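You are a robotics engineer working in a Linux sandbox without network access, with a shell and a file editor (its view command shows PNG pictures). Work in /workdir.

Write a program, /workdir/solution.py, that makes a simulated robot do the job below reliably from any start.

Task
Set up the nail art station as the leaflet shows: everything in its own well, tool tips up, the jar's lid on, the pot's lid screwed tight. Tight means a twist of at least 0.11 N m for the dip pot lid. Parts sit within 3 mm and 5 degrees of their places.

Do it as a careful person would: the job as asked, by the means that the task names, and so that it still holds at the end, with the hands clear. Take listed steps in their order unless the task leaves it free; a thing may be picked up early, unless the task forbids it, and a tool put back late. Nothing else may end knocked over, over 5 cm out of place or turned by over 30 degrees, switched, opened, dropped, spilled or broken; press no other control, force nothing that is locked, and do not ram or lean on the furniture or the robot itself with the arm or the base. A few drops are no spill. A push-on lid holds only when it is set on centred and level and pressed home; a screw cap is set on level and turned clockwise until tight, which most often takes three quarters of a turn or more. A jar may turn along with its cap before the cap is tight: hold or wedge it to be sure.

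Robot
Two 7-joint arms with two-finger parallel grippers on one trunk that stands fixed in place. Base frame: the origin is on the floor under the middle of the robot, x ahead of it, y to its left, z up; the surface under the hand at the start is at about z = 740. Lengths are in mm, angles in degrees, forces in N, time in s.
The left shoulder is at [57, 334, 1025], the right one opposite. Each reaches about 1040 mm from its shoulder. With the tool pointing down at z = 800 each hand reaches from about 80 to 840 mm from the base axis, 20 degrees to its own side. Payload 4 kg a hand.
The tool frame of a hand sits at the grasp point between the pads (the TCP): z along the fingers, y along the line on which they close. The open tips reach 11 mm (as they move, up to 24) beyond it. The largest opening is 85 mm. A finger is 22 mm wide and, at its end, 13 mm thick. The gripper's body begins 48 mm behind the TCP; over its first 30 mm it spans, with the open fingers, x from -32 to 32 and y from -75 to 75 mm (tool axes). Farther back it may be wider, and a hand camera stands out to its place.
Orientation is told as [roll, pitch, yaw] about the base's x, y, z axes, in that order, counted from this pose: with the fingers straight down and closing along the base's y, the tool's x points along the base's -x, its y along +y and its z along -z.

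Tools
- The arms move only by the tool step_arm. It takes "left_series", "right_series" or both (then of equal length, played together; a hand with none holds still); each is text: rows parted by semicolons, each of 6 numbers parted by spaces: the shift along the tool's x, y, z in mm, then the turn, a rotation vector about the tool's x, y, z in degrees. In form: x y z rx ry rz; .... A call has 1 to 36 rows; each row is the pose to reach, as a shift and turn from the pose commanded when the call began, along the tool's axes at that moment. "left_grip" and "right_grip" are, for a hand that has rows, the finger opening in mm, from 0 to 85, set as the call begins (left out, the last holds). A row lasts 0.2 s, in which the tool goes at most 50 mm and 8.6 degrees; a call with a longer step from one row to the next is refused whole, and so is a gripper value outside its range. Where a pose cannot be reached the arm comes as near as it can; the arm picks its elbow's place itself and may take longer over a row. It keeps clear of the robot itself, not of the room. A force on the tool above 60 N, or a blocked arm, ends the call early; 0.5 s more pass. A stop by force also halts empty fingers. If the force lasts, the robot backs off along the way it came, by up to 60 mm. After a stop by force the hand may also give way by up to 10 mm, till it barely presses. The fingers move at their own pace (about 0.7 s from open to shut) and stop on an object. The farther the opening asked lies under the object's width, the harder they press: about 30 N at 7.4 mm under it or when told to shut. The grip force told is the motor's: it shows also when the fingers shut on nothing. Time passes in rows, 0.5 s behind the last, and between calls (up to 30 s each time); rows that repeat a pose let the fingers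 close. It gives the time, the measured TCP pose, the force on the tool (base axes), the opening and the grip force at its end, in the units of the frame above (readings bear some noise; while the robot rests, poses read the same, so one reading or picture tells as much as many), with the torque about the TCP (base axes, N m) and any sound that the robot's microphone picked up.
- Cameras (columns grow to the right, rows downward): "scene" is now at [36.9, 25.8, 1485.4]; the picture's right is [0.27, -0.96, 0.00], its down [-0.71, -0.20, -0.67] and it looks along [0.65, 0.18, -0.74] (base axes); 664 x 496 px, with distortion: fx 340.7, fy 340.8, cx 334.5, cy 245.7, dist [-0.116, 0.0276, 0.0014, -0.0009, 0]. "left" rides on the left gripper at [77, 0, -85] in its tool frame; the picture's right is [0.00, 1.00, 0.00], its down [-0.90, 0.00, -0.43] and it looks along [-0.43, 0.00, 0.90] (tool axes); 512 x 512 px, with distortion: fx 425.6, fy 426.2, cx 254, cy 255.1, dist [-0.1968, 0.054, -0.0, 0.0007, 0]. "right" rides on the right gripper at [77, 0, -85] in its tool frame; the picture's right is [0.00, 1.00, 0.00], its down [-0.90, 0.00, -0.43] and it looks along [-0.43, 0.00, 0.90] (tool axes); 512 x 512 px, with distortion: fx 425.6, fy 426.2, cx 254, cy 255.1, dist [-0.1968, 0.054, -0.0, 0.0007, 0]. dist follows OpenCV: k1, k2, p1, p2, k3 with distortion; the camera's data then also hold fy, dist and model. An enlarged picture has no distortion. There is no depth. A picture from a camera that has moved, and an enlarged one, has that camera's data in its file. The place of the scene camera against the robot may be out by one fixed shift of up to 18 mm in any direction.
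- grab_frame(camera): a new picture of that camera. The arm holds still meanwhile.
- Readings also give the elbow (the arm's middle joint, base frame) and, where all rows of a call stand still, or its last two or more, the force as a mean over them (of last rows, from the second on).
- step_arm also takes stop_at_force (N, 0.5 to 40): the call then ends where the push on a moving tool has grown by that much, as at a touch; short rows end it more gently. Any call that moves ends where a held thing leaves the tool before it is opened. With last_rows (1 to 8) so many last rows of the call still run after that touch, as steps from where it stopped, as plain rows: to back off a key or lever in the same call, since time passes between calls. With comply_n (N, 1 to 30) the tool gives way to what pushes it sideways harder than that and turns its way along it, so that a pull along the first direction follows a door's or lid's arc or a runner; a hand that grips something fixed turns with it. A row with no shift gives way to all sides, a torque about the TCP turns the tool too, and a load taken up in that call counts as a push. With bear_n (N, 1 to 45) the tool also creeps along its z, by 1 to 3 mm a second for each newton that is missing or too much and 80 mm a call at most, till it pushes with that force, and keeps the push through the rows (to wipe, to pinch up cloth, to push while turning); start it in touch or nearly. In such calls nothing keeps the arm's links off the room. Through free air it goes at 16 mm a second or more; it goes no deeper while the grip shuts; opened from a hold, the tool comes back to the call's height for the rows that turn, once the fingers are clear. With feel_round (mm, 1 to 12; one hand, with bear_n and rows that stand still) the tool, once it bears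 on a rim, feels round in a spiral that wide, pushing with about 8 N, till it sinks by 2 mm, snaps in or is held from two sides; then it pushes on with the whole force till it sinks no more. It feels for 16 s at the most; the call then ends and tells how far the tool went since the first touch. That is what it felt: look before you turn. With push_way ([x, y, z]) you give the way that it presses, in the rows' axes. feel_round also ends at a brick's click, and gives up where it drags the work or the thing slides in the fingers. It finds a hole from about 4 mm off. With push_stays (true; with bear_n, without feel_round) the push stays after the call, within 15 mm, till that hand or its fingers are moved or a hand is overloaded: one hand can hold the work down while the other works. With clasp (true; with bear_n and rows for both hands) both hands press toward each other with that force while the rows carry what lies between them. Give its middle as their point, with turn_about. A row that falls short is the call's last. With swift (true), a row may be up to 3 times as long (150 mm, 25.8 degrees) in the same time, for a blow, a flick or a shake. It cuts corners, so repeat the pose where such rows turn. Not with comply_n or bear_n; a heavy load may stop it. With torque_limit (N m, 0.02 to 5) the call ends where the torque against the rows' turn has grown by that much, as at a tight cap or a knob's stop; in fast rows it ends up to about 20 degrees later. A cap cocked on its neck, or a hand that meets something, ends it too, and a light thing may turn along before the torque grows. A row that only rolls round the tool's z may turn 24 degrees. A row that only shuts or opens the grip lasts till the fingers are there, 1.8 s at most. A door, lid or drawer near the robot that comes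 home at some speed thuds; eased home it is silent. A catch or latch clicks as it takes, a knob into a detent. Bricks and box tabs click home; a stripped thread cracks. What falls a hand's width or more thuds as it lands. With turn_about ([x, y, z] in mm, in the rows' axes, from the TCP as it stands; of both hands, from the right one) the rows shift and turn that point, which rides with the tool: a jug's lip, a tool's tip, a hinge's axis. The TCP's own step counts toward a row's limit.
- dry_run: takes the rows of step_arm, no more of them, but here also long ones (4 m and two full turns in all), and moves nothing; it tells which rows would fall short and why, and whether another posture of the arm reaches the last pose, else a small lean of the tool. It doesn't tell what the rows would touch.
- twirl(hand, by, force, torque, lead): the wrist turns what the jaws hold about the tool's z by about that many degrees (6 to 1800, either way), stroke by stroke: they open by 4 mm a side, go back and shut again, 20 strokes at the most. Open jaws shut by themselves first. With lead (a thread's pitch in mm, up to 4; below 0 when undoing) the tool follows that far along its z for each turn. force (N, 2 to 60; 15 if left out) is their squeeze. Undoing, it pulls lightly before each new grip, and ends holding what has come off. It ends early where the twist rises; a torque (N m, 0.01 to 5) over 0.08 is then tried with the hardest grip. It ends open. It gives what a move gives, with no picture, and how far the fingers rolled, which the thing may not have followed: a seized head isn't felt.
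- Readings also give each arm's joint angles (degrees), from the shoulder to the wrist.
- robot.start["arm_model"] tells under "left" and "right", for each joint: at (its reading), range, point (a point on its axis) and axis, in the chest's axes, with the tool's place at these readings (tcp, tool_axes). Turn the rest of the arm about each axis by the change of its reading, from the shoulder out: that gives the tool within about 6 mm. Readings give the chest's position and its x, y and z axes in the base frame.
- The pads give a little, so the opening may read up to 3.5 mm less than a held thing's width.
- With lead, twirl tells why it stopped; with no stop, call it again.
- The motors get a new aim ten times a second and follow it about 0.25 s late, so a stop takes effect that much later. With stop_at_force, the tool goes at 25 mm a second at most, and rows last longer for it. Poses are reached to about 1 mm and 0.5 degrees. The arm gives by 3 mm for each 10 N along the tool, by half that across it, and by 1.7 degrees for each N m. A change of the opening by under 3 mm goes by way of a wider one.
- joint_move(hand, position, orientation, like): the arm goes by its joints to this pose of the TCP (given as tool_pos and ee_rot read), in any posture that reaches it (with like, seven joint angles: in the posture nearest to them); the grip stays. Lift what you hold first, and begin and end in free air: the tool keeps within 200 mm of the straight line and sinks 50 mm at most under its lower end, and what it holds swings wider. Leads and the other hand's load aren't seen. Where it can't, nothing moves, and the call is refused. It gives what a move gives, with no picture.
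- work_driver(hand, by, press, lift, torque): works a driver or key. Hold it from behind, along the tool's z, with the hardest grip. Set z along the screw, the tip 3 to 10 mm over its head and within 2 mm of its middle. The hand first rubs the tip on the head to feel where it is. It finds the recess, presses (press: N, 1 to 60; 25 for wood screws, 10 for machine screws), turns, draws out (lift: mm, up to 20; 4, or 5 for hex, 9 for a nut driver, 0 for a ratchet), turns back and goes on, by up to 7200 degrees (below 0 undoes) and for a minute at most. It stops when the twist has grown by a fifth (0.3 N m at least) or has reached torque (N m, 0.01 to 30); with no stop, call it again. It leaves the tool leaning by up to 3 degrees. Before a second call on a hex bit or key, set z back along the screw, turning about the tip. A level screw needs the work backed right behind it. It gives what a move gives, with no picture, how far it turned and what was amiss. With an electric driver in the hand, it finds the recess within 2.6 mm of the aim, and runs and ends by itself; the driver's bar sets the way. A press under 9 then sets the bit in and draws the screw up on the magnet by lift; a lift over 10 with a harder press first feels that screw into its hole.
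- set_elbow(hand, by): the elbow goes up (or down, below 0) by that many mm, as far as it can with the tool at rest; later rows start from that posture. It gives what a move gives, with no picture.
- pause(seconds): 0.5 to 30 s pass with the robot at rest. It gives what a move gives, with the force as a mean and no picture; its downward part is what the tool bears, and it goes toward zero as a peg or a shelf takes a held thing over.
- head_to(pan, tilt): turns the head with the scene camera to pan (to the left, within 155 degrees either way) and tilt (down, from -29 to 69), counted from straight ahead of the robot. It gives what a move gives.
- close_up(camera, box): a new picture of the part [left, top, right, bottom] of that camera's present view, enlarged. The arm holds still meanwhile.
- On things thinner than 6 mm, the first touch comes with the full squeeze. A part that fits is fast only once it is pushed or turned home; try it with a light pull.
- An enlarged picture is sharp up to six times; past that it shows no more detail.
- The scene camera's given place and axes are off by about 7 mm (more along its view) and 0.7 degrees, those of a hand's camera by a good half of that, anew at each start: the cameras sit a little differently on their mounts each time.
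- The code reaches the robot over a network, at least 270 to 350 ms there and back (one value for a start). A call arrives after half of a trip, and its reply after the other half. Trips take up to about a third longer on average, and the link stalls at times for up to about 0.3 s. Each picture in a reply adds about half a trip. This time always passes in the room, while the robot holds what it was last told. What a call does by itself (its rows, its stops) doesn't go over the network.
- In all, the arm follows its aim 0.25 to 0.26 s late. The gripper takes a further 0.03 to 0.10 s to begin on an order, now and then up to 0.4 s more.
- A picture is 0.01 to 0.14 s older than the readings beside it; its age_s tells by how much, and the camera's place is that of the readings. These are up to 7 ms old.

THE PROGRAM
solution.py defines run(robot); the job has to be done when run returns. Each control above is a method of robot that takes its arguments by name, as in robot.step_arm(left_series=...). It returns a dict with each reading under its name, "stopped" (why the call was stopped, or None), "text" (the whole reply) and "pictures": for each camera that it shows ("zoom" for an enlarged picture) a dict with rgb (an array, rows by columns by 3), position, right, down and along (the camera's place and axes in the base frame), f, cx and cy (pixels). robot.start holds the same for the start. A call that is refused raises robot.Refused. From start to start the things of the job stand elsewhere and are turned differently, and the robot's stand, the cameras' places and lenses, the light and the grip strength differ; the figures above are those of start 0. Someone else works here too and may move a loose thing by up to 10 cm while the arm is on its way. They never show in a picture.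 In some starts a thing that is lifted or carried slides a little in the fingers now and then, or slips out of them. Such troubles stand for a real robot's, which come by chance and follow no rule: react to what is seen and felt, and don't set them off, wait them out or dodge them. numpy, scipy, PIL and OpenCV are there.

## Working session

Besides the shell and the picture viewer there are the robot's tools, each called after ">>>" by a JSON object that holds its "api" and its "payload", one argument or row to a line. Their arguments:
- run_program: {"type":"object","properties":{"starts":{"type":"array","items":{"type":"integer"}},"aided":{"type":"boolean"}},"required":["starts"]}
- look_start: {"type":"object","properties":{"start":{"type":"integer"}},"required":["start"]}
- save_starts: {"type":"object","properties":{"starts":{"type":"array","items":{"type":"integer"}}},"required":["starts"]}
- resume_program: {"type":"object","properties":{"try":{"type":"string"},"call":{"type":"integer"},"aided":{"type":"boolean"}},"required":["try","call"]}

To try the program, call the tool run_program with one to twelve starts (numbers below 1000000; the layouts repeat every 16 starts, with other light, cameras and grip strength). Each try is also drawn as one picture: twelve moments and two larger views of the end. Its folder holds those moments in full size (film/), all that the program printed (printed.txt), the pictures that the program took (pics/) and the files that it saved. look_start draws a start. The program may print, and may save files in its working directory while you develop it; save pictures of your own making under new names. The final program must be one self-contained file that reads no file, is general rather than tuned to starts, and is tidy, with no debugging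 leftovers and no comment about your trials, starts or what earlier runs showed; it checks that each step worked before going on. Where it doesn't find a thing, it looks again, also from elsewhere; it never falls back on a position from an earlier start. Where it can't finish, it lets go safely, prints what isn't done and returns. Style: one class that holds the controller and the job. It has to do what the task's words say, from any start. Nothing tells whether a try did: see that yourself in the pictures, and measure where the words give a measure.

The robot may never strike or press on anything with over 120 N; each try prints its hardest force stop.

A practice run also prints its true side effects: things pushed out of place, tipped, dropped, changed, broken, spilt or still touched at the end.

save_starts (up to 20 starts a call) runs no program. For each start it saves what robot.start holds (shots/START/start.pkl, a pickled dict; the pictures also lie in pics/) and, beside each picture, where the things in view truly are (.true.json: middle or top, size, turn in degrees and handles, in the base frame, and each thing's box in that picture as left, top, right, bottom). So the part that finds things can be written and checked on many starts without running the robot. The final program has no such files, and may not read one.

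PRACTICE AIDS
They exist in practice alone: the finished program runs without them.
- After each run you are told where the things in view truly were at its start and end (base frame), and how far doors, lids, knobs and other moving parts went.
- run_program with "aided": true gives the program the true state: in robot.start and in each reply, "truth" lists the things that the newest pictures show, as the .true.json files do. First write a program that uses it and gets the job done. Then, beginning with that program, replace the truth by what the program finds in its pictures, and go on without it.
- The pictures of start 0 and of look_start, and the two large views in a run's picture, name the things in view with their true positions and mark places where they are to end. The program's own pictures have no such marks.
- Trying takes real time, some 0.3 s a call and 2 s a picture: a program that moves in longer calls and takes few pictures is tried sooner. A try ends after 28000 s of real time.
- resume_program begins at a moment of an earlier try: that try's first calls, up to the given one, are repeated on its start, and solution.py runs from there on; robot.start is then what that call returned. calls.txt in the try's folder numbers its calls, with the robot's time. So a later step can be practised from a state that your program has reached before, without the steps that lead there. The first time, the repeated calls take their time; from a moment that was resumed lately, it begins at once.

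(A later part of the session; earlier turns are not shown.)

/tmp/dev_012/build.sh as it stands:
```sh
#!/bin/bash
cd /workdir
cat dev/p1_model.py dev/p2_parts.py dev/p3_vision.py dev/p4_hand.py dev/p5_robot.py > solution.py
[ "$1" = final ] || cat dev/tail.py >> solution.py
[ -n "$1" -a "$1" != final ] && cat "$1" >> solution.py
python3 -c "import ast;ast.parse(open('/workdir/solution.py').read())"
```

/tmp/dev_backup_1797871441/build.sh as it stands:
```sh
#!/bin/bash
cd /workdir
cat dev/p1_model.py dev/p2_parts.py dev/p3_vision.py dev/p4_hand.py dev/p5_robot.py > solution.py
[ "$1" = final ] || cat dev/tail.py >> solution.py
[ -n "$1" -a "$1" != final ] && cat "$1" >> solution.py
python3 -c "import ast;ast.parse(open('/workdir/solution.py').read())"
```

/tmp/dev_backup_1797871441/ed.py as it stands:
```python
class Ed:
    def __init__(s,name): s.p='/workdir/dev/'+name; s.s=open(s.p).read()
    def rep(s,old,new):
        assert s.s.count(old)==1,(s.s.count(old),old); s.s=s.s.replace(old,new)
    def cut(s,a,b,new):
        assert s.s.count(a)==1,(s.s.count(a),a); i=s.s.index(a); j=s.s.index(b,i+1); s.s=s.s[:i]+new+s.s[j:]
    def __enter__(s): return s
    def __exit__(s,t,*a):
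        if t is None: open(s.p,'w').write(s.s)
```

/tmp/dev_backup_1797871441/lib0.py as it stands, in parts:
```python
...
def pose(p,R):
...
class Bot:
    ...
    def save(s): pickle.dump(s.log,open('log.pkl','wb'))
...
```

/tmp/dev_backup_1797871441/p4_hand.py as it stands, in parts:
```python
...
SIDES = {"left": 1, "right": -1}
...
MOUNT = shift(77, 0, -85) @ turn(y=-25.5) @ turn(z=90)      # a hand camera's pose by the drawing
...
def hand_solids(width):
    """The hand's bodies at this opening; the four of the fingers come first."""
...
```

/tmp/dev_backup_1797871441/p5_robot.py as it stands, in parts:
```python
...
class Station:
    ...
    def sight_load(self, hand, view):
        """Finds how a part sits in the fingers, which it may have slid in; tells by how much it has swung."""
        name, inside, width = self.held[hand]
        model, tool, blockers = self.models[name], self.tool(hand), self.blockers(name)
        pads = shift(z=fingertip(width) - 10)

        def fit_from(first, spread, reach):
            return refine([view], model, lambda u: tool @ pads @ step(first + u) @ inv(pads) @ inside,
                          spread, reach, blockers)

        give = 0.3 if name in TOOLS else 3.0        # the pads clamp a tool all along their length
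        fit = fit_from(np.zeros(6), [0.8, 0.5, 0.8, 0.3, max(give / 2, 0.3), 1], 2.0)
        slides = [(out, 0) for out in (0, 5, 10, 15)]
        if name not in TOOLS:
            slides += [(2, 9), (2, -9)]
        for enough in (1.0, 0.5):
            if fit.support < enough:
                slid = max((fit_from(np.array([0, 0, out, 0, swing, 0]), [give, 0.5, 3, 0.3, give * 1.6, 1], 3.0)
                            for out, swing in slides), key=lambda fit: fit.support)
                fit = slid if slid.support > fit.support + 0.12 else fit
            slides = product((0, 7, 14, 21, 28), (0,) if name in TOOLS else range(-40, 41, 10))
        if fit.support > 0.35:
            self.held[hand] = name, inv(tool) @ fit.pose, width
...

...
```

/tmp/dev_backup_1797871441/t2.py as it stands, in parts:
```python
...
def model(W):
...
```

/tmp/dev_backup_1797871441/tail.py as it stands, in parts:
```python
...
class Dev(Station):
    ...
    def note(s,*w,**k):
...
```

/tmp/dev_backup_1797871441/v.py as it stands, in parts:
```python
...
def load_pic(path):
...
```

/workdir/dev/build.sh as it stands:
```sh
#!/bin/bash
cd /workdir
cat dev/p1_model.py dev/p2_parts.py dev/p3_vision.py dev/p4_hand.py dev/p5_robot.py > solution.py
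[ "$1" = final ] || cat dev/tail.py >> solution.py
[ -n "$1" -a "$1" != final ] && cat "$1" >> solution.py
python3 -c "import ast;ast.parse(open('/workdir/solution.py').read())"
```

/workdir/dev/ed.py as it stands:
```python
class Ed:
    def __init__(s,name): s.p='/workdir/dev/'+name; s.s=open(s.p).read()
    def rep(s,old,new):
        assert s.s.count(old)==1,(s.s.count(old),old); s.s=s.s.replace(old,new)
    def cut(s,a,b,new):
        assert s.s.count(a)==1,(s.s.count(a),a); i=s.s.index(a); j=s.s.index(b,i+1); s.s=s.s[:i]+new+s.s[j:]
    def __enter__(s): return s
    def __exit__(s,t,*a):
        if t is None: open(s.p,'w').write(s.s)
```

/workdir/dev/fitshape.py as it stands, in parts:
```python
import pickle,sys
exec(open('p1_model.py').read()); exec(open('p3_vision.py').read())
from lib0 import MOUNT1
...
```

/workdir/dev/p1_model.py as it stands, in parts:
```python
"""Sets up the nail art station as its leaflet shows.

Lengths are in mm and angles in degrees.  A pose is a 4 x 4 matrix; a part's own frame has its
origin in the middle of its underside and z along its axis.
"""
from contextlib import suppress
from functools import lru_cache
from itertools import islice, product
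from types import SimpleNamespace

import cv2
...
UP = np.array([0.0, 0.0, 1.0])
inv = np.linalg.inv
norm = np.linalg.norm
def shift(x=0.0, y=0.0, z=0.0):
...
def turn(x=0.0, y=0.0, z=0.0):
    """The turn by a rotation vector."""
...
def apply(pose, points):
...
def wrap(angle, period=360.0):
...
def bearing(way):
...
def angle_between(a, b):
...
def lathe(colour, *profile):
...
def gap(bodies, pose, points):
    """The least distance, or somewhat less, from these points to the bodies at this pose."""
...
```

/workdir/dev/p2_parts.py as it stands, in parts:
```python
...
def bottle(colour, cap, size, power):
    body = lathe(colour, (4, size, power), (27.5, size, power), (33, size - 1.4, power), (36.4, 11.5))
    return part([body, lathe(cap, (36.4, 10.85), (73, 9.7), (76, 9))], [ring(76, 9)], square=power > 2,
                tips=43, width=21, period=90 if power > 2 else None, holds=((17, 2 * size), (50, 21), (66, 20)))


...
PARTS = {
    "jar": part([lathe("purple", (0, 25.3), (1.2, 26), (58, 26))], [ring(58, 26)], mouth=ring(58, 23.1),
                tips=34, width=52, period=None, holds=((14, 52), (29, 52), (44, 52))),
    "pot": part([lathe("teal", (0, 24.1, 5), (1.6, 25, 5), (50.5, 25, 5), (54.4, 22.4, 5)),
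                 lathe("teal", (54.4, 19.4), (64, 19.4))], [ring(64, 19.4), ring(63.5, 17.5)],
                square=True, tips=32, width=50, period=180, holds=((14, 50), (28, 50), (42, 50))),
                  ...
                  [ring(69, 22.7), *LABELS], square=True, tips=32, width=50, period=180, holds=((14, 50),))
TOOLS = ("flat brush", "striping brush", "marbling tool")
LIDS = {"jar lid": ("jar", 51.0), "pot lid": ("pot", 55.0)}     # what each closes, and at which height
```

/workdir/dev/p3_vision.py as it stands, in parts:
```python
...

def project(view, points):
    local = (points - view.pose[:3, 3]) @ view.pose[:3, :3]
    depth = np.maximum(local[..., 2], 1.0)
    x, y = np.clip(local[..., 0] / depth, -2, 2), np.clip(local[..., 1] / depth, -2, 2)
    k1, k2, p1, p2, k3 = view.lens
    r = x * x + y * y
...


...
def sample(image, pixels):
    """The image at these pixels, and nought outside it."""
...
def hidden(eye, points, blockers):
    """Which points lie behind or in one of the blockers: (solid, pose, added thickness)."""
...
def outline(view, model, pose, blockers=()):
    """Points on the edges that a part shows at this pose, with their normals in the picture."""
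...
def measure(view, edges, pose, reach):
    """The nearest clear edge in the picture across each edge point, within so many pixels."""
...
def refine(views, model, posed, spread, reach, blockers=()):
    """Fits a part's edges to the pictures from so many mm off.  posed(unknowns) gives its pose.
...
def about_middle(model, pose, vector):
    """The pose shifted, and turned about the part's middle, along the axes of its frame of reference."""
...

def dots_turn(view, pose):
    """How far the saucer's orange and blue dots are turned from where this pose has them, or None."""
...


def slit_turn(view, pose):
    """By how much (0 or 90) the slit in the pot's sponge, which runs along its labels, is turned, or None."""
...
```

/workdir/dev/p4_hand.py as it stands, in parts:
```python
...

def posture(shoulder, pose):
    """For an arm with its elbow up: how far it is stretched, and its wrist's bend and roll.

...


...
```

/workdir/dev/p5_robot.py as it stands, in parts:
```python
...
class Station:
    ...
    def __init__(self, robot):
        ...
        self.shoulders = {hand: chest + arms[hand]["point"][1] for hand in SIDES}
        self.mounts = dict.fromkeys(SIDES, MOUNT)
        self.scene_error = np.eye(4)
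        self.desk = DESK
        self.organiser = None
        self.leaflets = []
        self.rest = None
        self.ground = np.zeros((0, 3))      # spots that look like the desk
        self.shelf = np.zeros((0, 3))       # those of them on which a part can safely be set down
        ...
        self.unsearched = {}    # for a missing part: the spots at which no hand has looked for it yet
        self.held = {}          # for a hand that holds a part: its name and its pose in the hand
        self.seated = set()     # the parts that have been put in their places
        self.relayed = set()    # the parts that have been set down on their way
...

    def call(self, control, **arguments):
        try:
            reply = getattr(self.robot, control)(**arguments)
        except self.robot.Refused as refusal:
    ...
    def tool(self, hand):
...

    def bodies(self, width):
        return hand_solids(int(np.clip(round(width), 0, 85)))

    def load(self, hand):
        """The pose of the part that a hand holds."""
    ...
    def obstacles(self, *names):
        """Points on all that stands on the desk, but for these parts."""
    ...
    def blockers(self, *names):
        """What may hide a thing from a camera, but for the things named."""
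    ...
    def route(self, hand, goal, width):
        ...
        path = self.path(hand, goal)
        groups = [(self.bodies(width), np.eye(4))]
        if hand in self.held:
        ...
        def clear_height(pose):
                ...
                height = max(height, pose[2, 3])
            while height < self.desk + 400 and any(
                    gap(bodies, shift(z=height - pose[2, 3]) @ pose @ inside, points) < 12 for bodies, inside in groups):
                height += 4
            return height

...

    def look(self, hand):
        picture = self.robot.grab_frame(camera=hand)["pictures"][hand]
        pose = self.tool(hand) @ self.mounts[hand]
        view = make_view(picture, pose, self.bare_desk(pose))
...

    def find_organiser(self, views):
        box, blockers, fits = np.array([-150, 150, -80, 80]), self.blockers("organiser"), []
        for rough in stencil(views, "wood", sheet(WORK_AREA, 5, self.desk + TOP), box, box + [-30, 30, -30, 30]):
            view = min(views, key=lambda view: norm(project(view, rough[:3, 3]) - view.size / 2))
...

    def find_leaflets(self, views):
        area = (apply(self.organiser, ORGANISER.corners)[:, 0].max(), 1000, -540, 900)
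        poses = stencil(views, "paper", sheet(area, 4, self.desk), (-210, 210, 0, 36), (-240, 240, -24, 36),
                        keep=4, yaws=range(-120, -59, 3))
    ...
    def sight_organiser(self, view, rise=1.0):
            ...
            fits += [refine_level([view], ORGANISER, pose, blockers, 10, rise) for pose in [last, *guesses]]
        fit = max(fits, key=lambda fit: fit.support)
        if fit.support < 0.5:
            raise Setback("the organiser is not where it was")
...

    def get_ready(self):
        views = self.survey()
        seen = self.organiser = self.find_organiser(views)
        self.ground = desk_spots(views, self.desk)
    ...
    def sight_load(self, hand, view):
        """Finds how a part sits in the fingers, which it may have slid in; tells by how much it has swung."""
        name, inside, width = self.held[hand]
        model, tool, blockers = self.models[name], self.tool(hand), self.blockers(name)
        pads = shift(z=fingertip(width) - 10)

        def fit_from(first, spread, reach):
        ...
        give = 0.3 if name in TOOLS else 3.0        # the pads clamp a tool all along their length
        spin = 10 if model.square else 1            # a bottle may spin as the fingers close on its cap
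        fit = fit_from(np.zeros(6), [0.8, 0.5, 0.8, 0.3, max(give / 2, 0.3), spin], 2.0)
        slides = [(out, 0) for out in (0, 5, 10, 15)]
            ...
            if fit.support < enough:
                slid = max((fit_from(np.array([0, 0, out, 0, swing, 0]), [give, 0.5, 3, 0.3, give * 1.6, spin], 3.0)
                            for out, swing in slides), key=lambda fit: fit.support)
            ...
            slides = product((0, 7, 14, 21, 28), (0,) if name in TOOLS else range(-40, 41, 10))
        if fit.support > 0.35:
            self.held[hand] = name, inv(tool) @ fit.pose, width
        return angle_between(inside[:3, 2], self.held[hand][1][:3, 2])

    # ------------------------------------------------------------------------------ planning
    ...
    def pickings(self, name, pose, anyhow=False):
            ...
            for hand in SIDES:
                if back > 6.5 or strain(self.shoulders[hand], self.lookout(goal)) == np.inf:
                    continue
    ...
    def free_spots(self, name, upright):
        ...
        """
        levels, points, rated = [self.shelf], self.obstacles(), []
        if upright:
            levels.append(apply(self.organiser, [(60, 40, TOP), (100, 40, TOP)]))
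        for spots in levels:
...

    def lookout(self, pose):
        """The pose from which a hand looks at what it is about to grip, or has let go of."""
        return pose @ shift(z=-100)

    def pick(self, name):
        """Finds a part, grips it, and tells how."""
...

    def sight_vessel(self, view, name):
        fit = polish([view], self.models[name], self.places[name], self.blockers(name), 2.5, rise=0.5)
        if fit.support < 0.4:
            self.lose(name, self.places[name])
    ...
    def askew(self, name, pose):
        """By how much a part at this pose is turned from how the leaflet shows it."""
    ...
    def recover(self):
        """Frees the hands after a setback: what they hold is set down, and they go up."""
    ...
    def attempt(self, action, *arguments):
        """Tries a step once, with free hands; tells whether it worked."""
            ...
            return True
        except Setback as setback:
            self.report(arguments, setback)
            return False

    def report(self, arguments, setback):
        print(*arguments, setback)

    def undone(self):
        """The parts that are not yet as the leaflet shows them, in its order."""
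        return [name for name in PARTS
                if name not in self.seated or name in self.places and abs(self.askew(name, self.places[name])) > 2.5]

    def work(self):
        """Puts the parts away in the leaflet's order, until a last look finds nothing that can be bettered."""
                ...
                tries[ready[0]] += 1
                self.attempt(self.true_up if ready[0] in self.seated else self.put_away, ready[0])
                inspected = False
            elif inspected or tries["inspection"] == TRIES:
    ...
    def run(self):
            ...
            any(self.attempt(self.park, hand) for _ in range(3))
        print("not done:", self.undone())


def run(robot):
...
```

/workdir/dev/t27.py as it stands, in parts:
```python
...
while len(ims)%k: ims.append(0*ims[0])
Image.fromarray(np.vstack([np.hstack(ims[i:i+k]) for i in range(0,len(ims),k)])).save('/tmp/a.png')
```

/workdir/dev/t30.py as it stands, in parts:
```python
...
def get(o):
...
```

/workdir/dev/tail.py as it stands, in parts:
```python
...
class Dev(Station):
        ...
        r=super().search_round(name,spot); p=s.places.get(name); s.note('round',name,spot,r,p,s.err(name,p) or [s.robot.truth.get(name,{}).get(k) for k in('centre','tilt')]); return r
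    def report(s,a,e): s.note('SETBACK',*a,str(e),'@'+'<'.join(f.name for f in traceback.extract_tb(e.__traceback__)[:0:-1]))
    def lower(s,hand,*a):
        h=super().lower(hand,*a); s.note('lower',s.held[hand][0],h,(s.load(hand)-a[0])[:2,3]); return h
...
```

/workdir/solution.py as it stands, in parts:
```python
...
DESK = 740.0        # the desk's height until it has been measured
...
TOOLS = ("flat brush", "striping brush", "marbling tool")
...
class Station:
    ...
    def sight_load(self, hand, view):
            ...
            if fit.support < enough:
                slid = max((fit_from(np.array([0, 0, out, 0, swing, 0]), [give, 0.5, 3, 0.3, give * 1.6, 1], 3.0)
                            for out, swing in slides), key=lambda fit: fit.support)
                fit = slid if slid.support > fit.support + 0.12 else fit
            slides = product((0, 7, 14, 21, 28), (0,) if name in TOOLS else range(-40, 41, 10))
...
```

```bash
cd /workdir/dev; python - <<'EOF'
from ed import Ed
with Ed('p5_robot.py') as e:
    e.rep("""        spin = 10 if model.square else 1            # a bottle may spin as the fingers close on its cap
        fit = fit_from(np.zeros(6), [0.8, 0.5, 0.8, 0.3, max(give / 2, 0.3), spin], 2.0)""","""        fit = fit_from(np.zeros(6), [0.8, 0.5, 0.8, 0.3, max(give / 2, 0.3), 1], 2.0)""")
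    e.rep("[give, 0.5, 3, 0.3, give * 1.6, spin]","[give, 0.5, 3, 0.3, give * 1.6, 1]")
with Ed('p2_parts.py') as e:
    e.rep("""    body = lathe(colour, (4, size, power), (27.5, size, power), (33, size - 1.4, power), (36.4, 11.5))
""","""    body = lathe(colour, (2, size, power), (27.5, size, power), (33, size - 1.4, power), (36.4, 11.5))
""")
EOF
cat > t32.py <<'EOF'
exec(open('/workdir/dev/t30.py').read().split('def one')[0])
def one(o):
    st,v=get(o); name=o['name']; bl=st.blockers(name); st.models[name]=m=PARTS[name]; r={}
    st.sight_load(o['hand'],v); pose=st.load(o['hand'])
    er=lambda p: round(float(wrap(bearing(p[:,0])-o['truth']['yaw'],90)),1)
    r['base']=er(pose)
    for tag,tilt,reach in(('t3',3,2.5),('t6',6,2.5),('t3r15',3,1.5)):
        fits=[refine([v],m,lambda u: about_middle(m,pose@turn(z=by),u),[3,3,3,tilt,tilt,20],reach,bl) for by in(0,-5,5)]
        r[tag]=[er(f.pose) for f in fits]; r[tag+'s']=[round(float(f.support),2) for f in fits]
    return o['run'][4:],o['n'],name,r
if __name__=='__main__':
    with Pool(2) as p: R=p.map(one,[o for o in D if o['kind']=='load'])
    for x in R:
        if max(map(abs,x[3]['t3']))>2.2: print(*x[:3],x[3]['base'],x[3]['t3'],x[3]['t3s'],x[3]['t6'])
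    for name in('jade','ivory'):
        for tag in('t3','t6','t3r15'):
            a=np.array([x[3][tag] for x in R if x[2]==name]); s=np.array([x[3][tag+'s'] for x in R if x[2]==name])
            for w,e in(('first',a[:,0]),('median',np.median(a,1)),('mean',a.mean(1)),('best',a[np.arange(len(a)),s.argmax(1)])): print(name,tag,w,'%.2f %.2f %.1f'%(e.mean(),e.std(),abs(e).max()))
EOF
time python t32.py
```

```text
start56 188 jade 0.7 [-2.1, -2.3, -0.0] [0.86, 0.84, 0.82] [-2.0, -2.3, 0.1]
start62 216 ivory 6.4 [-3.0, -3.6, -2.5] [0.95, 0.95, 0.94] [-3.1, -3.5, -2.5]
start50 311 ivory 3.9 [6.8, -1.6, 12.6] [0.71, 0.99, 0.65] [6.9, -1.6, 12.9]
start51 201 jade 0.8 [4.7, 4.4, 4.7] [0.94, 0.94, 0.95] [4.5, 4.4, 4.7]
start59 270 jade 2.3 [5.9, 5.9, 6.1] [0.84, 0.84, 0.84] [6.0, 5.7, 5.8]
start64 254 ivory -0.9 [-3.3, -2.4, -3.2] [0.96, 0.96, 0.96] [-3.2, -2.8, -3.1]
start67 201 jade 6.3 [3.8, 3.7, 3.9] [0.94, 0.95, 0.94] [3.7, 3.7, 3.9]
start67 219 jade 6.7 [4.9, 4.0, 5.7] [0.91, 0.91, 0.9] [4.9, 3.9, 5.7]
start74 204 jade 1.5 [2.3, 1.4, 2.4] [0.92, 0.93, 0.92] [2.3, 1.6, 2.3]
jade t3 first 1.15 1.62 5.9
jade t3 median 1.15 1.62 5.9
jade t3 mean 1.17 1.57 6.0
jade t3 best 1.11 1.60 5.9
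jade t6 first 1.15 1.62 6.0
jade t6 median 1.14 1.59 5.8
jade t6 mean 1.16 1.55 5.8
jade t6 best 1.08 1.55 6.0
jade t3r15 first 1.28 1.57 6.0
jade t3r15 median 1.28 1.58 6.0
jade t3r15 mean 1.21 1.51 5.9
jade t3r15 best 1.15 1.36 6.0
ivory t3 first -0.13 1.62 6.8
ivory t3 median -0.15 1.62 6.8
ivory t3 mean -0.14 1.46 5.9
ivory t3 best -0.38 1.05 3.3
ivory t6 first -0.13 1.64 6.9
ivory t6 median -0.10 1.63 6.9
ivory t6 mean -0.13 1.49 6.1
ivory t6 best -0.36 1.03 3.1
ivory t3r15 first -0.11 1.26 4.1
ivory t3r15 median -0.11 1.27 4.1
ivory t3r15 mean -0.11 1.15 3.3
ivory t3r15 best -0.22 0.91 2.5
real	0m50.290s
user	1m28.527s
sys	0m1.370s
```

```bash
cd /workdir/dev; cat > t33.py <<'EOF'
exec(open('/workdir/dev/t30.py').read().split('def one')[0])
ims=[]
for o in D:
    if '%s:%d'%(o['run'][9:],o['n']) not in sys.argv[1:]: continue
    st,v=get(o); name=o['name']; bl=st.blockers(name); st.models[name]=m=PARTS[name]
    pose=o['pose']@turn(z=-wrap(bearing(o['pose'][:,0])-o['truth']['yaw'],90))
    fit=refine([v],m,lambda u: about_middle(m,pose,[*u,0]),[3,3,3,3,3],2.5,bl)
    c=project(v,apply(fit.pose,[0,0,20])).round().astype(int); R=62; K=4
    rgb=np.pad(load_pic(v.path)['rgb'],((R,R),(R,R),(0,0)))[c[1]:c[1]+2*R,c[0]:c[0]+2*R]
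    im=cv2.resize(rgb,None,fx=K,fy=K,interpolation=cv2.INTER_CUBIC)
    e=outline(v,m,fit.pose,bl); mk=measure(v,e,fit.pose,3)
    for P,col in((project(v,apply(fit.pose,e.points)),(255,0,255)),(mk.pixels,(255,255,0))):
        for p in P: cv2.circle(im,tuple((((p-c+R+0.5)*K-0.5).round().astype(int)).tolist()),1,col,-1)
    cv2.putText(im,'%s:%d'%(o['run'],o['n']),(3,14),0,0.5,(255,255,0),1); ims.append(im)
k=3
while len(ims)%k: ims.append(0*ims[0])
Image.fromarray(np.vstack([np.hstack(ims[i:i+k]) for i in range(0,len(ims),k)])).save('/tmp/a.png')
EOF
python t33.py 51:201 59:270 67:201 67:219 62:216 64:254
```

```text
Traceback (most recent call last):
  File "/workdir/dev/t33.py", line 9, in <module>
    rgb=np.pad(load_pic(v.path)['rgb'],((R,R),(R,R),(0,0)))[c[1]:c[1]+2*R,c[0]:c[0]+2*R]
                        ^^^^^^
AttributeError: 'types.SimpleNamespace' object has no attribute 'path'
```

View /tmp/a.png

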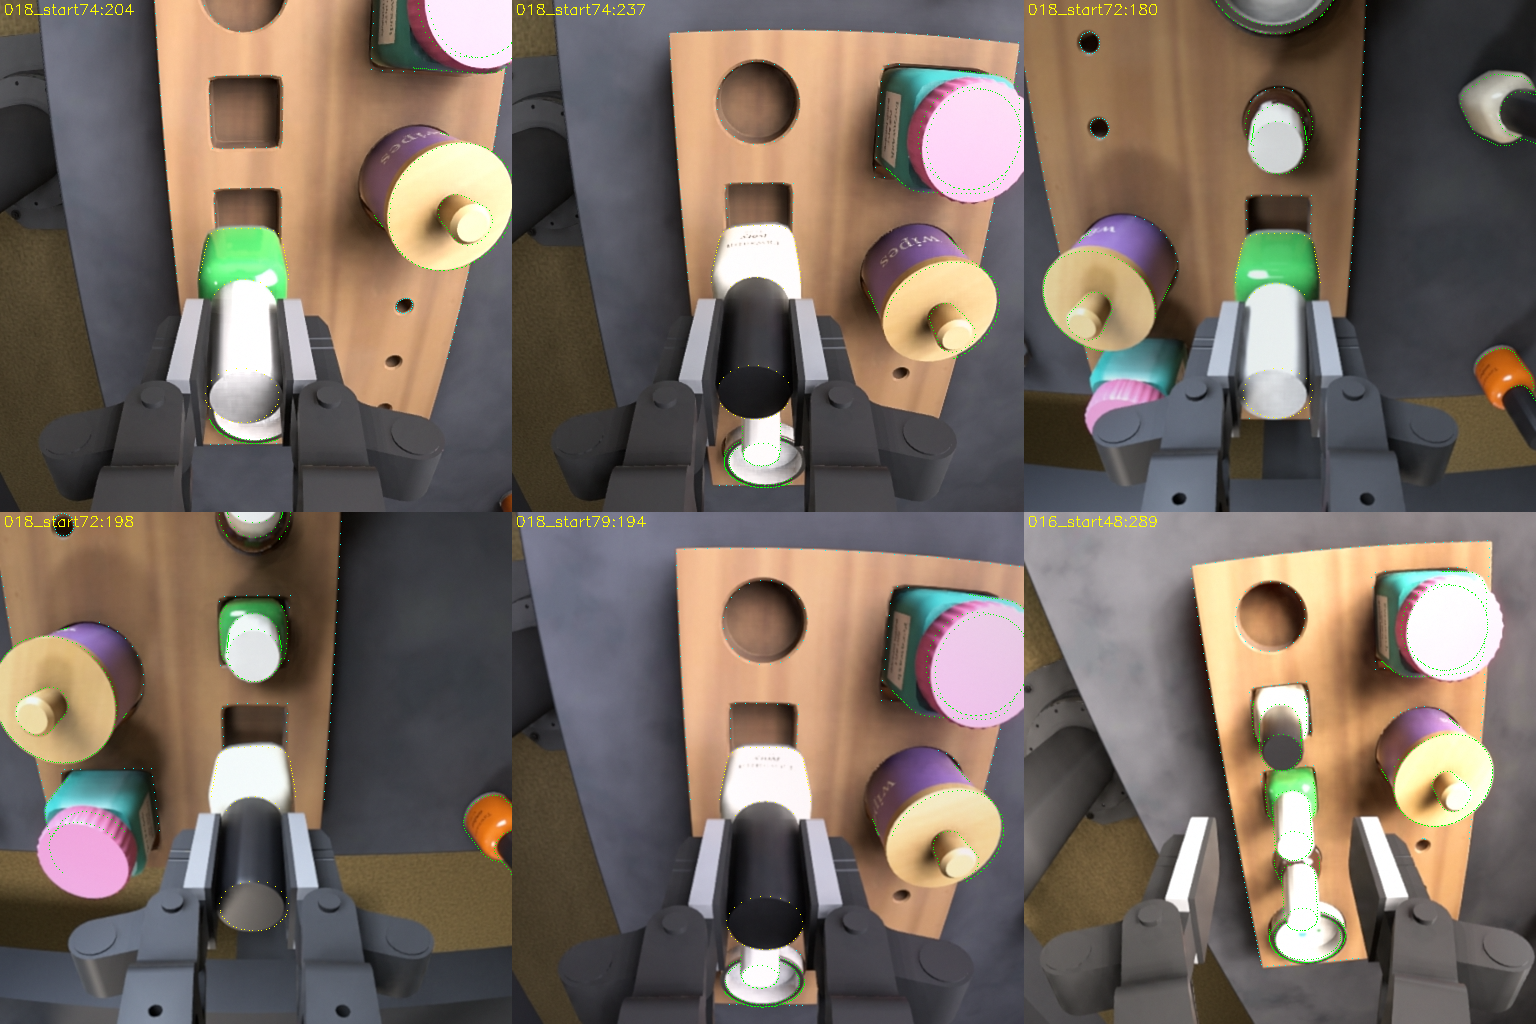

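```bash
cd /workdir/dev; sed -i "s/load_pic(v.path)/load_pic(o['path'])/" t33.py; python t33.py 51:201 59:270 67:201 67:219 62:216 64:254 && echo ok
```

```text
ok
```

View /tmp/a.png

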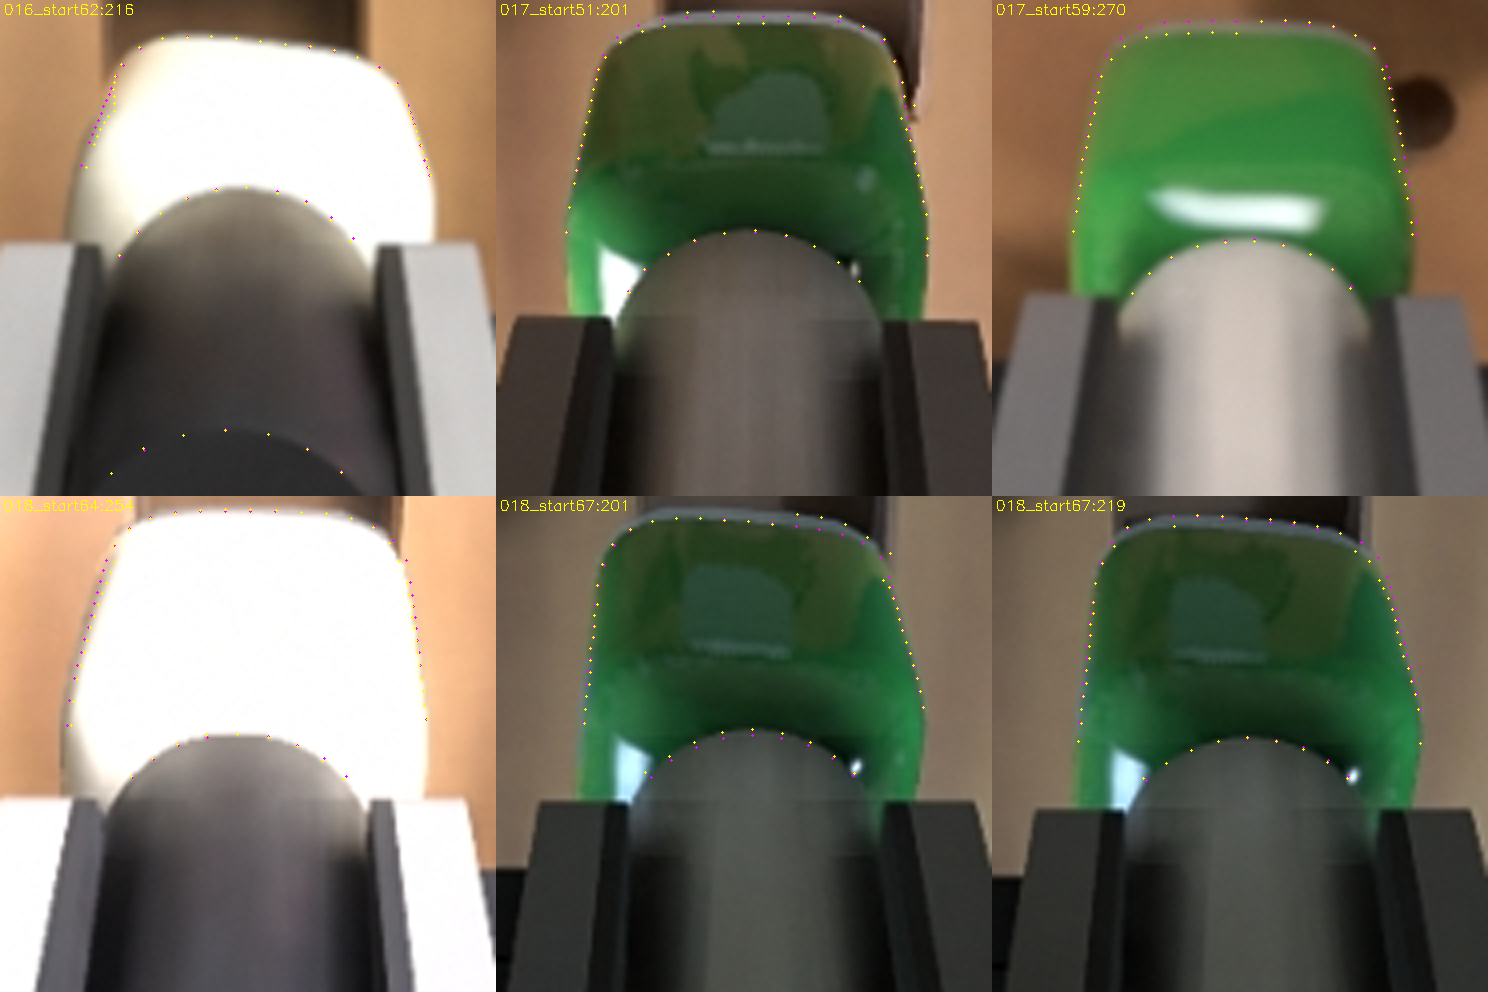

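```bash
cd /workdir/dev; git status 2>/dev/null | head -1; python - <<'EOF'
from ed import Ed
with Ed('p2_parts.py') as e:
    e.rep("lathe(colour, (2, size, power), (27.5,","lathe(colour, (4, size, power), (27.5,")
EOF
cat > t34.py <<'EOF'
exec(open('/workdir/dev/t30.py').read().split('def one')[0])
def edge_turn(view, model, pose, half, lo, hi):
    foot = model.solids[0].corners[:40]
    facing = bearing(apply(inv(pose), view.pose[:3, 3]))
    facing -= wrap(facing, 90)
    y=np.linspace(-half,half,25); x=(15**4.1-abs(y)**4.1)**(1/4.1)
    arc=apply(turn(z=facing),np.c_[x,y,0*y])
    band = arc + np.arange(lo, hi, 0.5)[:, None, None] * UP
    turns = np.arange(-12, 12.1, 0.5)
    sharp = [(np.diff(sample(view.rgb, project(view, apply(pose @ turn(z=by), band))).mean(1), axis=0) ** 2).sum() for by in turns]
    return turns[np.argmax(sharp)]
def one(o):
    st,v=get(o); name=o['name']; bl=st.blockers(name); st.models[name]=m=PARTS[name]; r={}
    st.sight_load(o['hand'],v); pose=st.load(o['hand'])
    er=lambda p: round(float(wrap(bearing(p[:,0])-o['truth']['yaw'],90)),1)
    r['base']=er(pose)
    for half in(8,10,12):
        for lo,hi in((-3,8),(-6,11),(0,8)):
            r[half,lo,hi]=er(pose@turn(z=edge_turn(v,m,pose,half,lo,hi)))
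    return o['run'][4:],o['n'],name,r
if __name__=='__main__':
    with Pool(2) as p: R=p.map(one,[o for o in D if o['kind']=='load'])
    for name in('jade','ivory'):
        for tag in R[0][3]:
            e=np.array([x[3][tag] for x in R if x[2]==name]); print(name,tag,'%.2f %.2f %.1f'%(e.mean(),e.std(),abs(e).max()),[(x[0],x[1],x[3][tag]) for x in R if x[2]==name and abs(x[3][tag])>2.5 and tag!='base'][:5])
EOF
time python t34.py
```

```text
jade base 0.93 2.05 6.7 []
jade (8, -3, 8) -0.21 0.61 2.1 []
jade (8, -6, 11) -0.21 0.61 2.1 []
jade (8, 0, 8) -0.16 0.57 1.6 []
jade (10, -3, 8) -0.48 0.80 2.1 []
jade (10, -6, 11) -0.48 0.80 2.1 []
jade (10, 0, 8) -0.41 0.77 2.1 []
jade (12, -3, 8) -0.27 0.76 1.7 []
jade (12, -6, 11) -0.24 0.78 1.7 []
jade (12, 0, 8) -0.26 0.68 1.7 []
ivory base 0.80 2.37 6.7 []
ivory (8, -3, 8) -0.06 0.56 1.8 []
ivory (8, -6, 11) -0.06 0.56 1.8 []
ivory (8, 0, 8) -0.03 0.60 1.8 []
ivory (10, -3, 8) 0.06 0.81 2.3 []
ivory (10, -6, 11) 0.06 0.81 2.3 []
ivory (10, 0, 8) 0.08 0.84 2.3 []
ivory (12, -3, 8) 0.11 1.04 2.9 [('start50', 311, 2.9), ('start50', 325, 2.9)]
ivory (12, -6, 11) 0.09 1.06 2.9 [('start50', 311, 2.9), ('start50', 325, 2.9)]
ivory (12, 0, 8) 0.11 1.04 2.9 [('start50', 311, 2.9), ('start50', 325, 2.9)]
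real	0m39.962s
user	1m11.443s
sys	0m1.329s
```

```bash
cd /workdir/dev; python - <<'EOF'
from ed import Ed
with Ed('p2_parts.py') as e:
    e.rep('''TOOLS = ("flat brush", "striping brush", "marbling tool")
''','''TOOLS = ("flat brush", "striping brush", "marbling tool")
SQUARE_BOTTLES = ("jade", "ivory")
''')
with Ed('p3_vision.py') as e:
    e.rep('''def slit_turn(view, pose):''','''def foot_turn(view, pose):
    """How far a square bottle is turned from this pose, by the slant of its near lower edge; 0 if that is hidden."""
    eye = apply(inv(pose), view.pose[:3, 3])
    across = np.linspace(-8, 8, 25)
    edge = np.c_[(15 ** 4.1 - abs(across) ** 4.1) ** (1 / 4.1), across, 0 * across]
    band = apply(turn(z=bearing(eye) - wrap(bearing(eye), 90)), edge) + np.arange(-3, 8, 0.5)[:, None, None] * UP
    if not 12 < angle_between(eye, UP) < 65 or hidden(view.pose[:3, 3], apply(pose, band[-1]), view.blockers).any():
        return 0.0

    def sharpness(by):
        return norm(np.diff(sample(view.rgb, project(view, apply(pose @ turn(z=by), band))).mean(1), axis=0))

    return max(np.arange(-12, 12.1, 0.5), key=sharpness)


def slit_turn(view, pose):''')
with Ed('p5_robot.py') as e:
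    e.rep('''        if fit.support > 0.35:
            self.held[hand] = name, inv(tool) @ fit.pose, width
''','''        if fit.support > 0.35:
            spin = foot_turn(view, fit.pose) if name in SQUARE_BOTTLES else 0.0     # closing fingers may spin one
            self.held[hand] = name, inv(tool) @ fit.pose @ turn(z=spin), width
''')
    e.cut('''    def undone(self):''','''    def work(self):''','''    def undone(self):
        """The parts that are not yet as the leaflet shows them, in its order."""
        return [name for name in PARTS if name not in self.seated or name in self.places
                and abs(self.askew(name, self.places[name])) > (4.5 if name in SQUARE_BOTTLES else 2.5)]

''')
    e.rep('''                self.attempt(self.true_up if ready[0] in self.seated else self.put_away, ready[0])
''','''                in_well = ready[0] in self.seated and ready[0] not in SQUARE_BOTTLES     # a well hides a bottle's turn
                self.attempt(self.true_up if in_well else self.put_away, ready[0])
''')
EOF
grep -n "def undone" -A22 p5_robot.py; cat ed.py; time python t28.py
```

```text
974:    def undone(self):
975-        """The parts that are not yet as the leaflet shows them, in its order."""
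976-        return [name for name in PARTS if name not in self.seated or name in self.places
977-                and abs(self.askew(name, self.places[name])) > (4.5 if name in SQUARE_BOTTLES else 2.5)]
978-
979-    def work(self):
980-        """Puts the parts away in the leaflet's order, until a last look finds nothing that can be bettered."""
981-        tries, inspected = dict.fromkeys([*PARTS, "inspection"], 0), False
982-        while True:
983-            ready = [name for name in self.undone()
984-                     if tries[name] < TRIES and (name not in LIDS or LIDS[name][0] in self.seated)]
985-            if ready:
986-                tries[ready[0]] += 1
987-                in_well = ready[0] in self.seated and ready[0] not in SQUARE_BOTTLES     # a well hides a bottle's turn
988-                self.attempt(self.true_up if in_well else self.put_away, ready[0])
989-                inspected = False
990-            elif inspected or tries["inspection"] == TRIES:
991-                return
992-            else:
993-                tries["inspection"] += 1
994-                inspected = self.attempt(self.inspect)
995-
996-    def run(self):
class Ed:
    def __init__(s,name): s.p='/workdir/dev/'+name; s.s=open(s.p).read()
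    def rep(s,old,new):
        assert s.s.count(old)==1,(s.s.count(old),old); s.s=s.s.replace(old,new)
    def cut(s,a,b,new):
        assert s.s.count(a)==1,(s.s.count(a),a); i=s.s.index(a); j=s.s.index(b,i+1); s.s=s.s[:i]+new+s.s[j:]
    def __enter__(s): return s
    def __exit__(s,t,*a):
        if t is None: open(s.p,'w').write(s.s)
jade 32 mean [ 0.95 -0.22] sd [2.03 0.61] [('start56', 188, np.float64(0.7), np.float64(2.1)), ('start37', 198, np.float64(4.0), np.float64(-1.6)), ('start68', 200, np.float64(-1.6), np.float64(-0.8)), ('start48', 257, np.float64(0.7), np.float64(-0.8)), ('start58', 341, np.float64(-1.1), np.float64(-0.8))]
ivory 32 mean [ 0.93 -0.06] sd [2.41 0.57] [('start60', 277, np.float64(0.2), np.float64(-1.8)), ('start37', 234, np.float64(-0.2), np.float64(-1.2)), ('start50', 325, np.float64(3.9), np.float64(0.9)), ('start79', 194, np.float64(0.9), np.float64(0.8)), ('start56', 213, np.float64(0.6), np.float64(0.8))]
pot 31 mean [-0.02 -0.19] sd [0.4  0.36] [('start51', 63, np.float64(-0.9), np.float64(-1.0)), ('start50', 97, np.float64(-0.8), np.float64(-0.9)), ('start48', 58, np.float64(-0.1), np.float64(-0.7)), ('start39', 59, np.float64(-0.3), np.float64(-0.6)), ('start53', 91, np.float64(-0.4), np.float64(-0.5))]
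real	0m51.484s
user	1m31.740s
sys	0m4.666s
```

```bash
cd /workdir/dev; awk 'length>120{print FILENAME":"FNR": "length": "$0}' p[1-5]*.py; ./build.sh final; cat > lint.py <<'EOF'
import ast,re,collections
src=open('/workdir/solution.py').read(); tree=ast.parse(src)
words=collections.Counter(re.findall(r'[A-Za-z_]\w*',src))
for n in ast.walk(tree):
    if isinstance(n,(ast.FunctionDef,ast.ClassDef)) and words[n.name]<2: print('unused def',n.name)
    if isinstance(n,(ast.Import,ast.ImportFrom)):
        for a in n.names:
            if words[a.asname or a.name]<2: print('unused import',a.name)
    if isinstance(n,ast.FunctionDef):
        st={x.id for x in ast.walk(n) if isinstance(x,ast.Name) and isinstance(x.ctx,ast.Store)}|{a.arg for a in n.args.args}
        ld={x.id for x in ast.walk(n) if isinstance(x,ast.Name) and isinstance(x.ctx,ast.Load)}
        if st-ld-{'_'}: print('unused in',n.name,st-ld-{'_'})
for n in tree.body:
    if isinstance(n,ast.Assign):
        for x in ast.walk(n):
            if isinstance(x,ast.Name) and isinstance(x.ctx,ast.Store) and words[x.id]<2: print('unused const',x.id)
for a in set(re.findall(r'self\.(\w+)',src)):
    if len(re.findall(r'self\.'+a+r'\b',src))<2 and 'def '+a not in src: print('attr once',a)
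print('no doc:',[n.name for n in ast.walk(tree) if isinstance(n,ast.FunctionDef) and not ast.get_docstring(n) and n.end_lineno-n.lineno>4])
print('long:',[i+1 for i,l in enumerate(src.split('\n')) if len(l)>120], len(src.split('\n')))
EOF
python lint.py
```

```text
p3_vision.py:278: 123:     return refine(views, model, lambda u: about_middle(model, pose, [*u[:2], 0, *u[2:], 0]), [4, 4, 3, 3], reach, blockers)
p5_robot.py:180: 121:                     gap(bodies, shift(z=height - pose[2, 3]) @ pose @ inside, points) < 12 for bodies, inside in groups):
p5_robot.py:295: 122:         """Finds the parts that are not yet in place: those of telling colours, then the pale ones, the clearest first."""
p5_robot.py:449: 124:             fit = max((way([view], model, last, blockers) for way in (polish, refine_leaning)), key=lambda fit: fit.support)
p5_robot.py:619: 122:             room = cKDTree(above[:, :2]).query(spots[:, :2])[0] - (70 if name in TOOLS else self.models[name].radius + 18)
p5_robot.py:620: 126:             rated += [(4 * min(spare, 30) - norm(spot[:2] - [440, 0]), spot) for spot, spare in zip(spots, room) if spare > 0]
p5_robot.py:746: 121:         """The pose in which a hand holds a part out to the other; the two lean alike, or this one by so much at most."""
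unused def __init__
unused in bodies {'self'}
unused in lookout {'self'}
unused in insert {'inside'}
unused in report {'self'}
no doc: ['project', 'evidence', '__init__', 'call', 'look', 'find_organiser', 'find_leaflets', 'get_ready', 'sight_vessel', 'run', 'clear_height']
long: [494, 1012, 1127, 1281, 1451, 1452, 1578] 1838
```

```bash
cd /workdir/dev; python - <<'EOF'
from ed import Ed
with Ed('p1_model.py') as e:
    e.rep('''"""Sets up the nail art station as its leaflet shows.

Lengths are in mm and angles in degrees.  A pose is a 4 x 4 matrix; a part's own frame has its
origin in the middle of its underside and z along its axis.
"""''','''"""Sets up the nail art station as its leaflet shows.

The head's camera finds the organiser and the parts by fitting their outlines, and the hands' cameras
are calibrated on the organiser.  Each part is looked at again before it is gripped and over its place,
is lowered by feel, and is checked once it is let go.  Tools pass from hand to hand to get their tips up.
After a setback the hands are freed and the part is looked for anew.

Lengths are in mm and angles in degrees.  A pose is a 4 x 4 matrix; a part's own frame has its
origin in the middle of its underside and z along its axis.
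"""''')
with Ed('p3_vision.py') as e:
    e.rep('''    return refine(views, model, lambda u: about_middle(model, pose, [*u[:2], 0, *u[2:], 0]), [4, 4, 3, 3], reach, blockers)
''','''    return refine(views, model, lambda u: about_middle(model, pose, [*u[:2], 0, *u[2:], 0]),
                  [4, 4, 3, 3], reach, blockers)
''')
    e.rep('''def project(view, points):
''','''def project(view, points):
    """The pixels at which these points show."""
''')
with Ed('p5_robot.py') as e:
    e.rep('''            while height < self.desk + 400 and any(
                    gap(bodies, shift(z=height - pose[2, 3]) @ pose @ inside, points) < 12 for bodies, inside in groups):
                height += 4
''','''            while height < self.desk + 400 and any(gap(bodies, shift(z=height - pose[2, 3]) @ pose @ inside, points)
                                                   < 12 for bodies, inside in groups):
                height += 4
''')
    e.rep('''"""Finds the parts that are not yet in place: those of telling colours, then the pale ones, the clearest first."""''',
          '''"""Finds the parts that are not yet in place: those of telling colours, and then the pale ones."""''')
    e.rep('''            fit = max((way([view], model, last, blockers) for way in (polish, refine_leaning)), key=lambda fit: fit.support)
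''','''            fit = surest(way([view], model, last, blockers) for way in (polish, refine_leaning))
''')
    e.rep('''        fit = max(fits, key=lambda fit: fit.support)
        if fit.support < 0.5:''','''        fit = surest(fits)
        if fit.support < 0.5:''')
    e.rep('''                slid = max((fit_from(np.array([0, 0, out, 0, swing, 0]), [give, 0.5, 3, 0.3, give * 1.6, 1], 3.0)
                            for out, swing in slides), key=lambda fit: fit.support)
''','''                slid = surest(fit_from(np.array([0, 0, out, 0, swing, 0]), [give, 0.5, 3, 0.3, give * 1.6, 1], 3.0)
                              for out, swing in slides)
''')
    e.rep('''        fit = max(fits, key=lambda fit: fit.support)
        if fit.support > 0.4 and''','''        fit = surest(fits)
        if fit.support > 0.4 and''')
    e.rep('''        levels, points, rated = [self.shelf], self.obstacles(), []
''','''        levels, points, rated = [self.shelf], self.obstacles(), []
        needed = 70 if name in TOOLS else self.models[name].radius + 18
''')
    e.rep('''            room = cKDTree(above[:, :2]).query(spots[:, :2])[0] - (70 if name in TOOLS else self.models[name].radius + 18)
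            rated += [(4 * min(spare, 30) - norm(spot[:2] - [440, 0]), spot) for spot, spare in zip(spots, room) if spare > 0]
''','''            room = cKDTree(above[:, :2]).query(spots[:, :2])[0] - needed
            rated += [(4 * min(spare, 30) - norm(spot[:2] - [440, 0]), spot)
                      for spot, spare in zip(spots, room) if spare > 0]
''')
    e.rep('''"""The pose in which a hand holds a part out to the other; the two lean alike, or this one by so much at most."""''',
          '''"""The pose in which a hand holds a part out to the other; both lean alike, this one by so much at most."""''')
    e.rep('''                    name, inside, width = self.held[hand]
                    slid = inv(self.tool(hand)) @ shift(z=rim - height) @ self.load(hand)
                    self.held[hand] = name, slid, width
''','''                    name, _, width = self.held[hand]        # it touched early, so it has slid in the fingers
                    slid = inv(self.tool(hand)) @ shift(z=rim - height) @ self.load(hand)
                    self.held[hand] = name, slid, width
''')
    e.rep('''    def call(self, control, **arguments):
''','''    def call(self, control, **arguments):
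        """Works one of the robot's controls, and tells why it stopped early if it did."""
''')
    e.rep('''    def look(self, hand):
''','''    def look(self, hand):
        """A new picture from a hand's camera."""
''')
    e.rep('''    def find_organiser(self, views):
''','''    def find_organiser(self, views):
        """The organiser's pose in the head's pictures."""
''')
    e.rep('''    def find_leaflets(self, views):
''','''    def find_leaflets(self, views):
        """Finds the leaflet's pages, which stand behind the organiser and must not be brushed."""
''')
    e.rep('''    def get_ready(self):
''','''    def get_ready(self):
        """Calibrates the cameras on the organiser, and finds what stands on the desk."""
''')
    e.rep('''    def sight_vessel(self, view, name):
''','''    def sight_vessel(self, view, name):
        """Finds just where the jar or the pot stands under its lid."""
''')
    e.rep('''        self.held = {}          # for a hand that holds a part: its name and its pose in the hand
''','''        self.held = {}          # for a hand that holds a part: its name, its pose in the hand, and the opening
''')
    e.rep('''        self.mounts = dict.fromkeys(SIDES, MOUNT)
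        self.scene_error = np.eye(4)
        self.desk = DESK
        self.organiser = None
        self.leaflets = []
        self.rest = None
''','''        self.mounts = dict.fromkeys(SIDES, MOUNT)
        self.scene_error = np.eye(4)        # from the head camera's given pose to its real one
        self.desk = DESK
        self.organiser = None
        self.leaflets = []
        self.rest = None                    # the pose of the rest on which the tools lie
''')
    e.rep('''        except Setback as setback:
            self.report(arguments, setback)
            return False

    def report(self, arguments, setback):
        print(*arguments, setback)
''','''        except (Setback, ArithmeticError, LookupError, ValueError) as setback:
            print(f"Could not {action.__name__.replace('_', ' ')}", *(f"({what})" for what in arguments), "-", setback)
            return False
''')
    e.rep('''    def run(self):
        if any(''','''    def run(self):
        """Does the job, takes the hands clear, and tells what is left undone."""
        if any(''')
    e.rep('''        print("not done:", self.undone())
''','''        undone = self.undone()
        print(f"Not done: {', '.join(undone)}." if undone else "The station is set up.")
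''')
    # helpers that need no robot
    e.rep('''    def bodies(self, width):
        return hand_solids(int(np.clip(round(width), 0, 85)))

''','')
    e.s=e.s.replace('self.bodies(','hand_bodies(')
    e.rep('''    def lookout(self, pose):
        """The pose from which a hand looks at what it is about to grip, or has let go of."""
        return pose @ shift(z=-100)

''','')
    e.s=e.s.replace('self.lookout(','lookout(')
with Ed('p3_vision.py') as e:
    e.rep('''def dots_turn(view, pose):''','''def surest(fits):
    """The fit whose edges agree best with the pictures, whatever its colours."""
    return max(fits, key=lambda fit: fit.support)


def dots_turn(view, pose):''')
with Ed('p4_hand.py') as e:
    e.rep('''def posture(shoulder, pose):''','''def hand_bodies(width):
    return hand_solids(int(np.clip(round(width), 0, 85)))


def lookout(pose):
    """The pose from which a hand looks at what it is about to grip, or has let go of."""
    return pose @ shift(z=-100)


def posture(shoulder, pose):''')
with Ed('tail.py') as e:
    e.rep('''    def report(s,a,e): s.note('SETBACK',*a,str(e),'@'+'<'.join(f.name for f in traceback.extract_tb(e.__traceback__)[:0:-1]))
''','''    def attempt(s,action,*a):
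        try:
            s.recover(); action(*a); return True
        except (Setback, ArithmeticError, LookupError, ValueError) as e:
            s.note('SETBACK',*a,str(e) if isinstance(e,Setback) else 'BUG '+repr(e),'@'+'<'.join(f.name for f in traceback.extract_tb(e.__traceback__)[:0:-1])); return False
''')
EOF
grep -n "\.bodies\|\.lookout\|report" t11.py t23.py t25.py drop.py res.py tail.py | head; ./build.sh final; python lint.py; awk 'length>120{print FILENAME":"FNR": "length": "$0}' p[1-5]*.py; grep -n -i -E "start [0-9]|trial|run [0-9]|todo|debug" ../solution.py; df -h /workdir | tail -1; cat clean.sh
```

```text
unused def __init__
no doc: ['evidence', '__init__', 'clear_height']
long: [] 1859
/dev/vda        252G  5.3G   76G   7% /
true
```

```bash
cd /workdir/dev; ./build.sh
```

```text
(no output)
```

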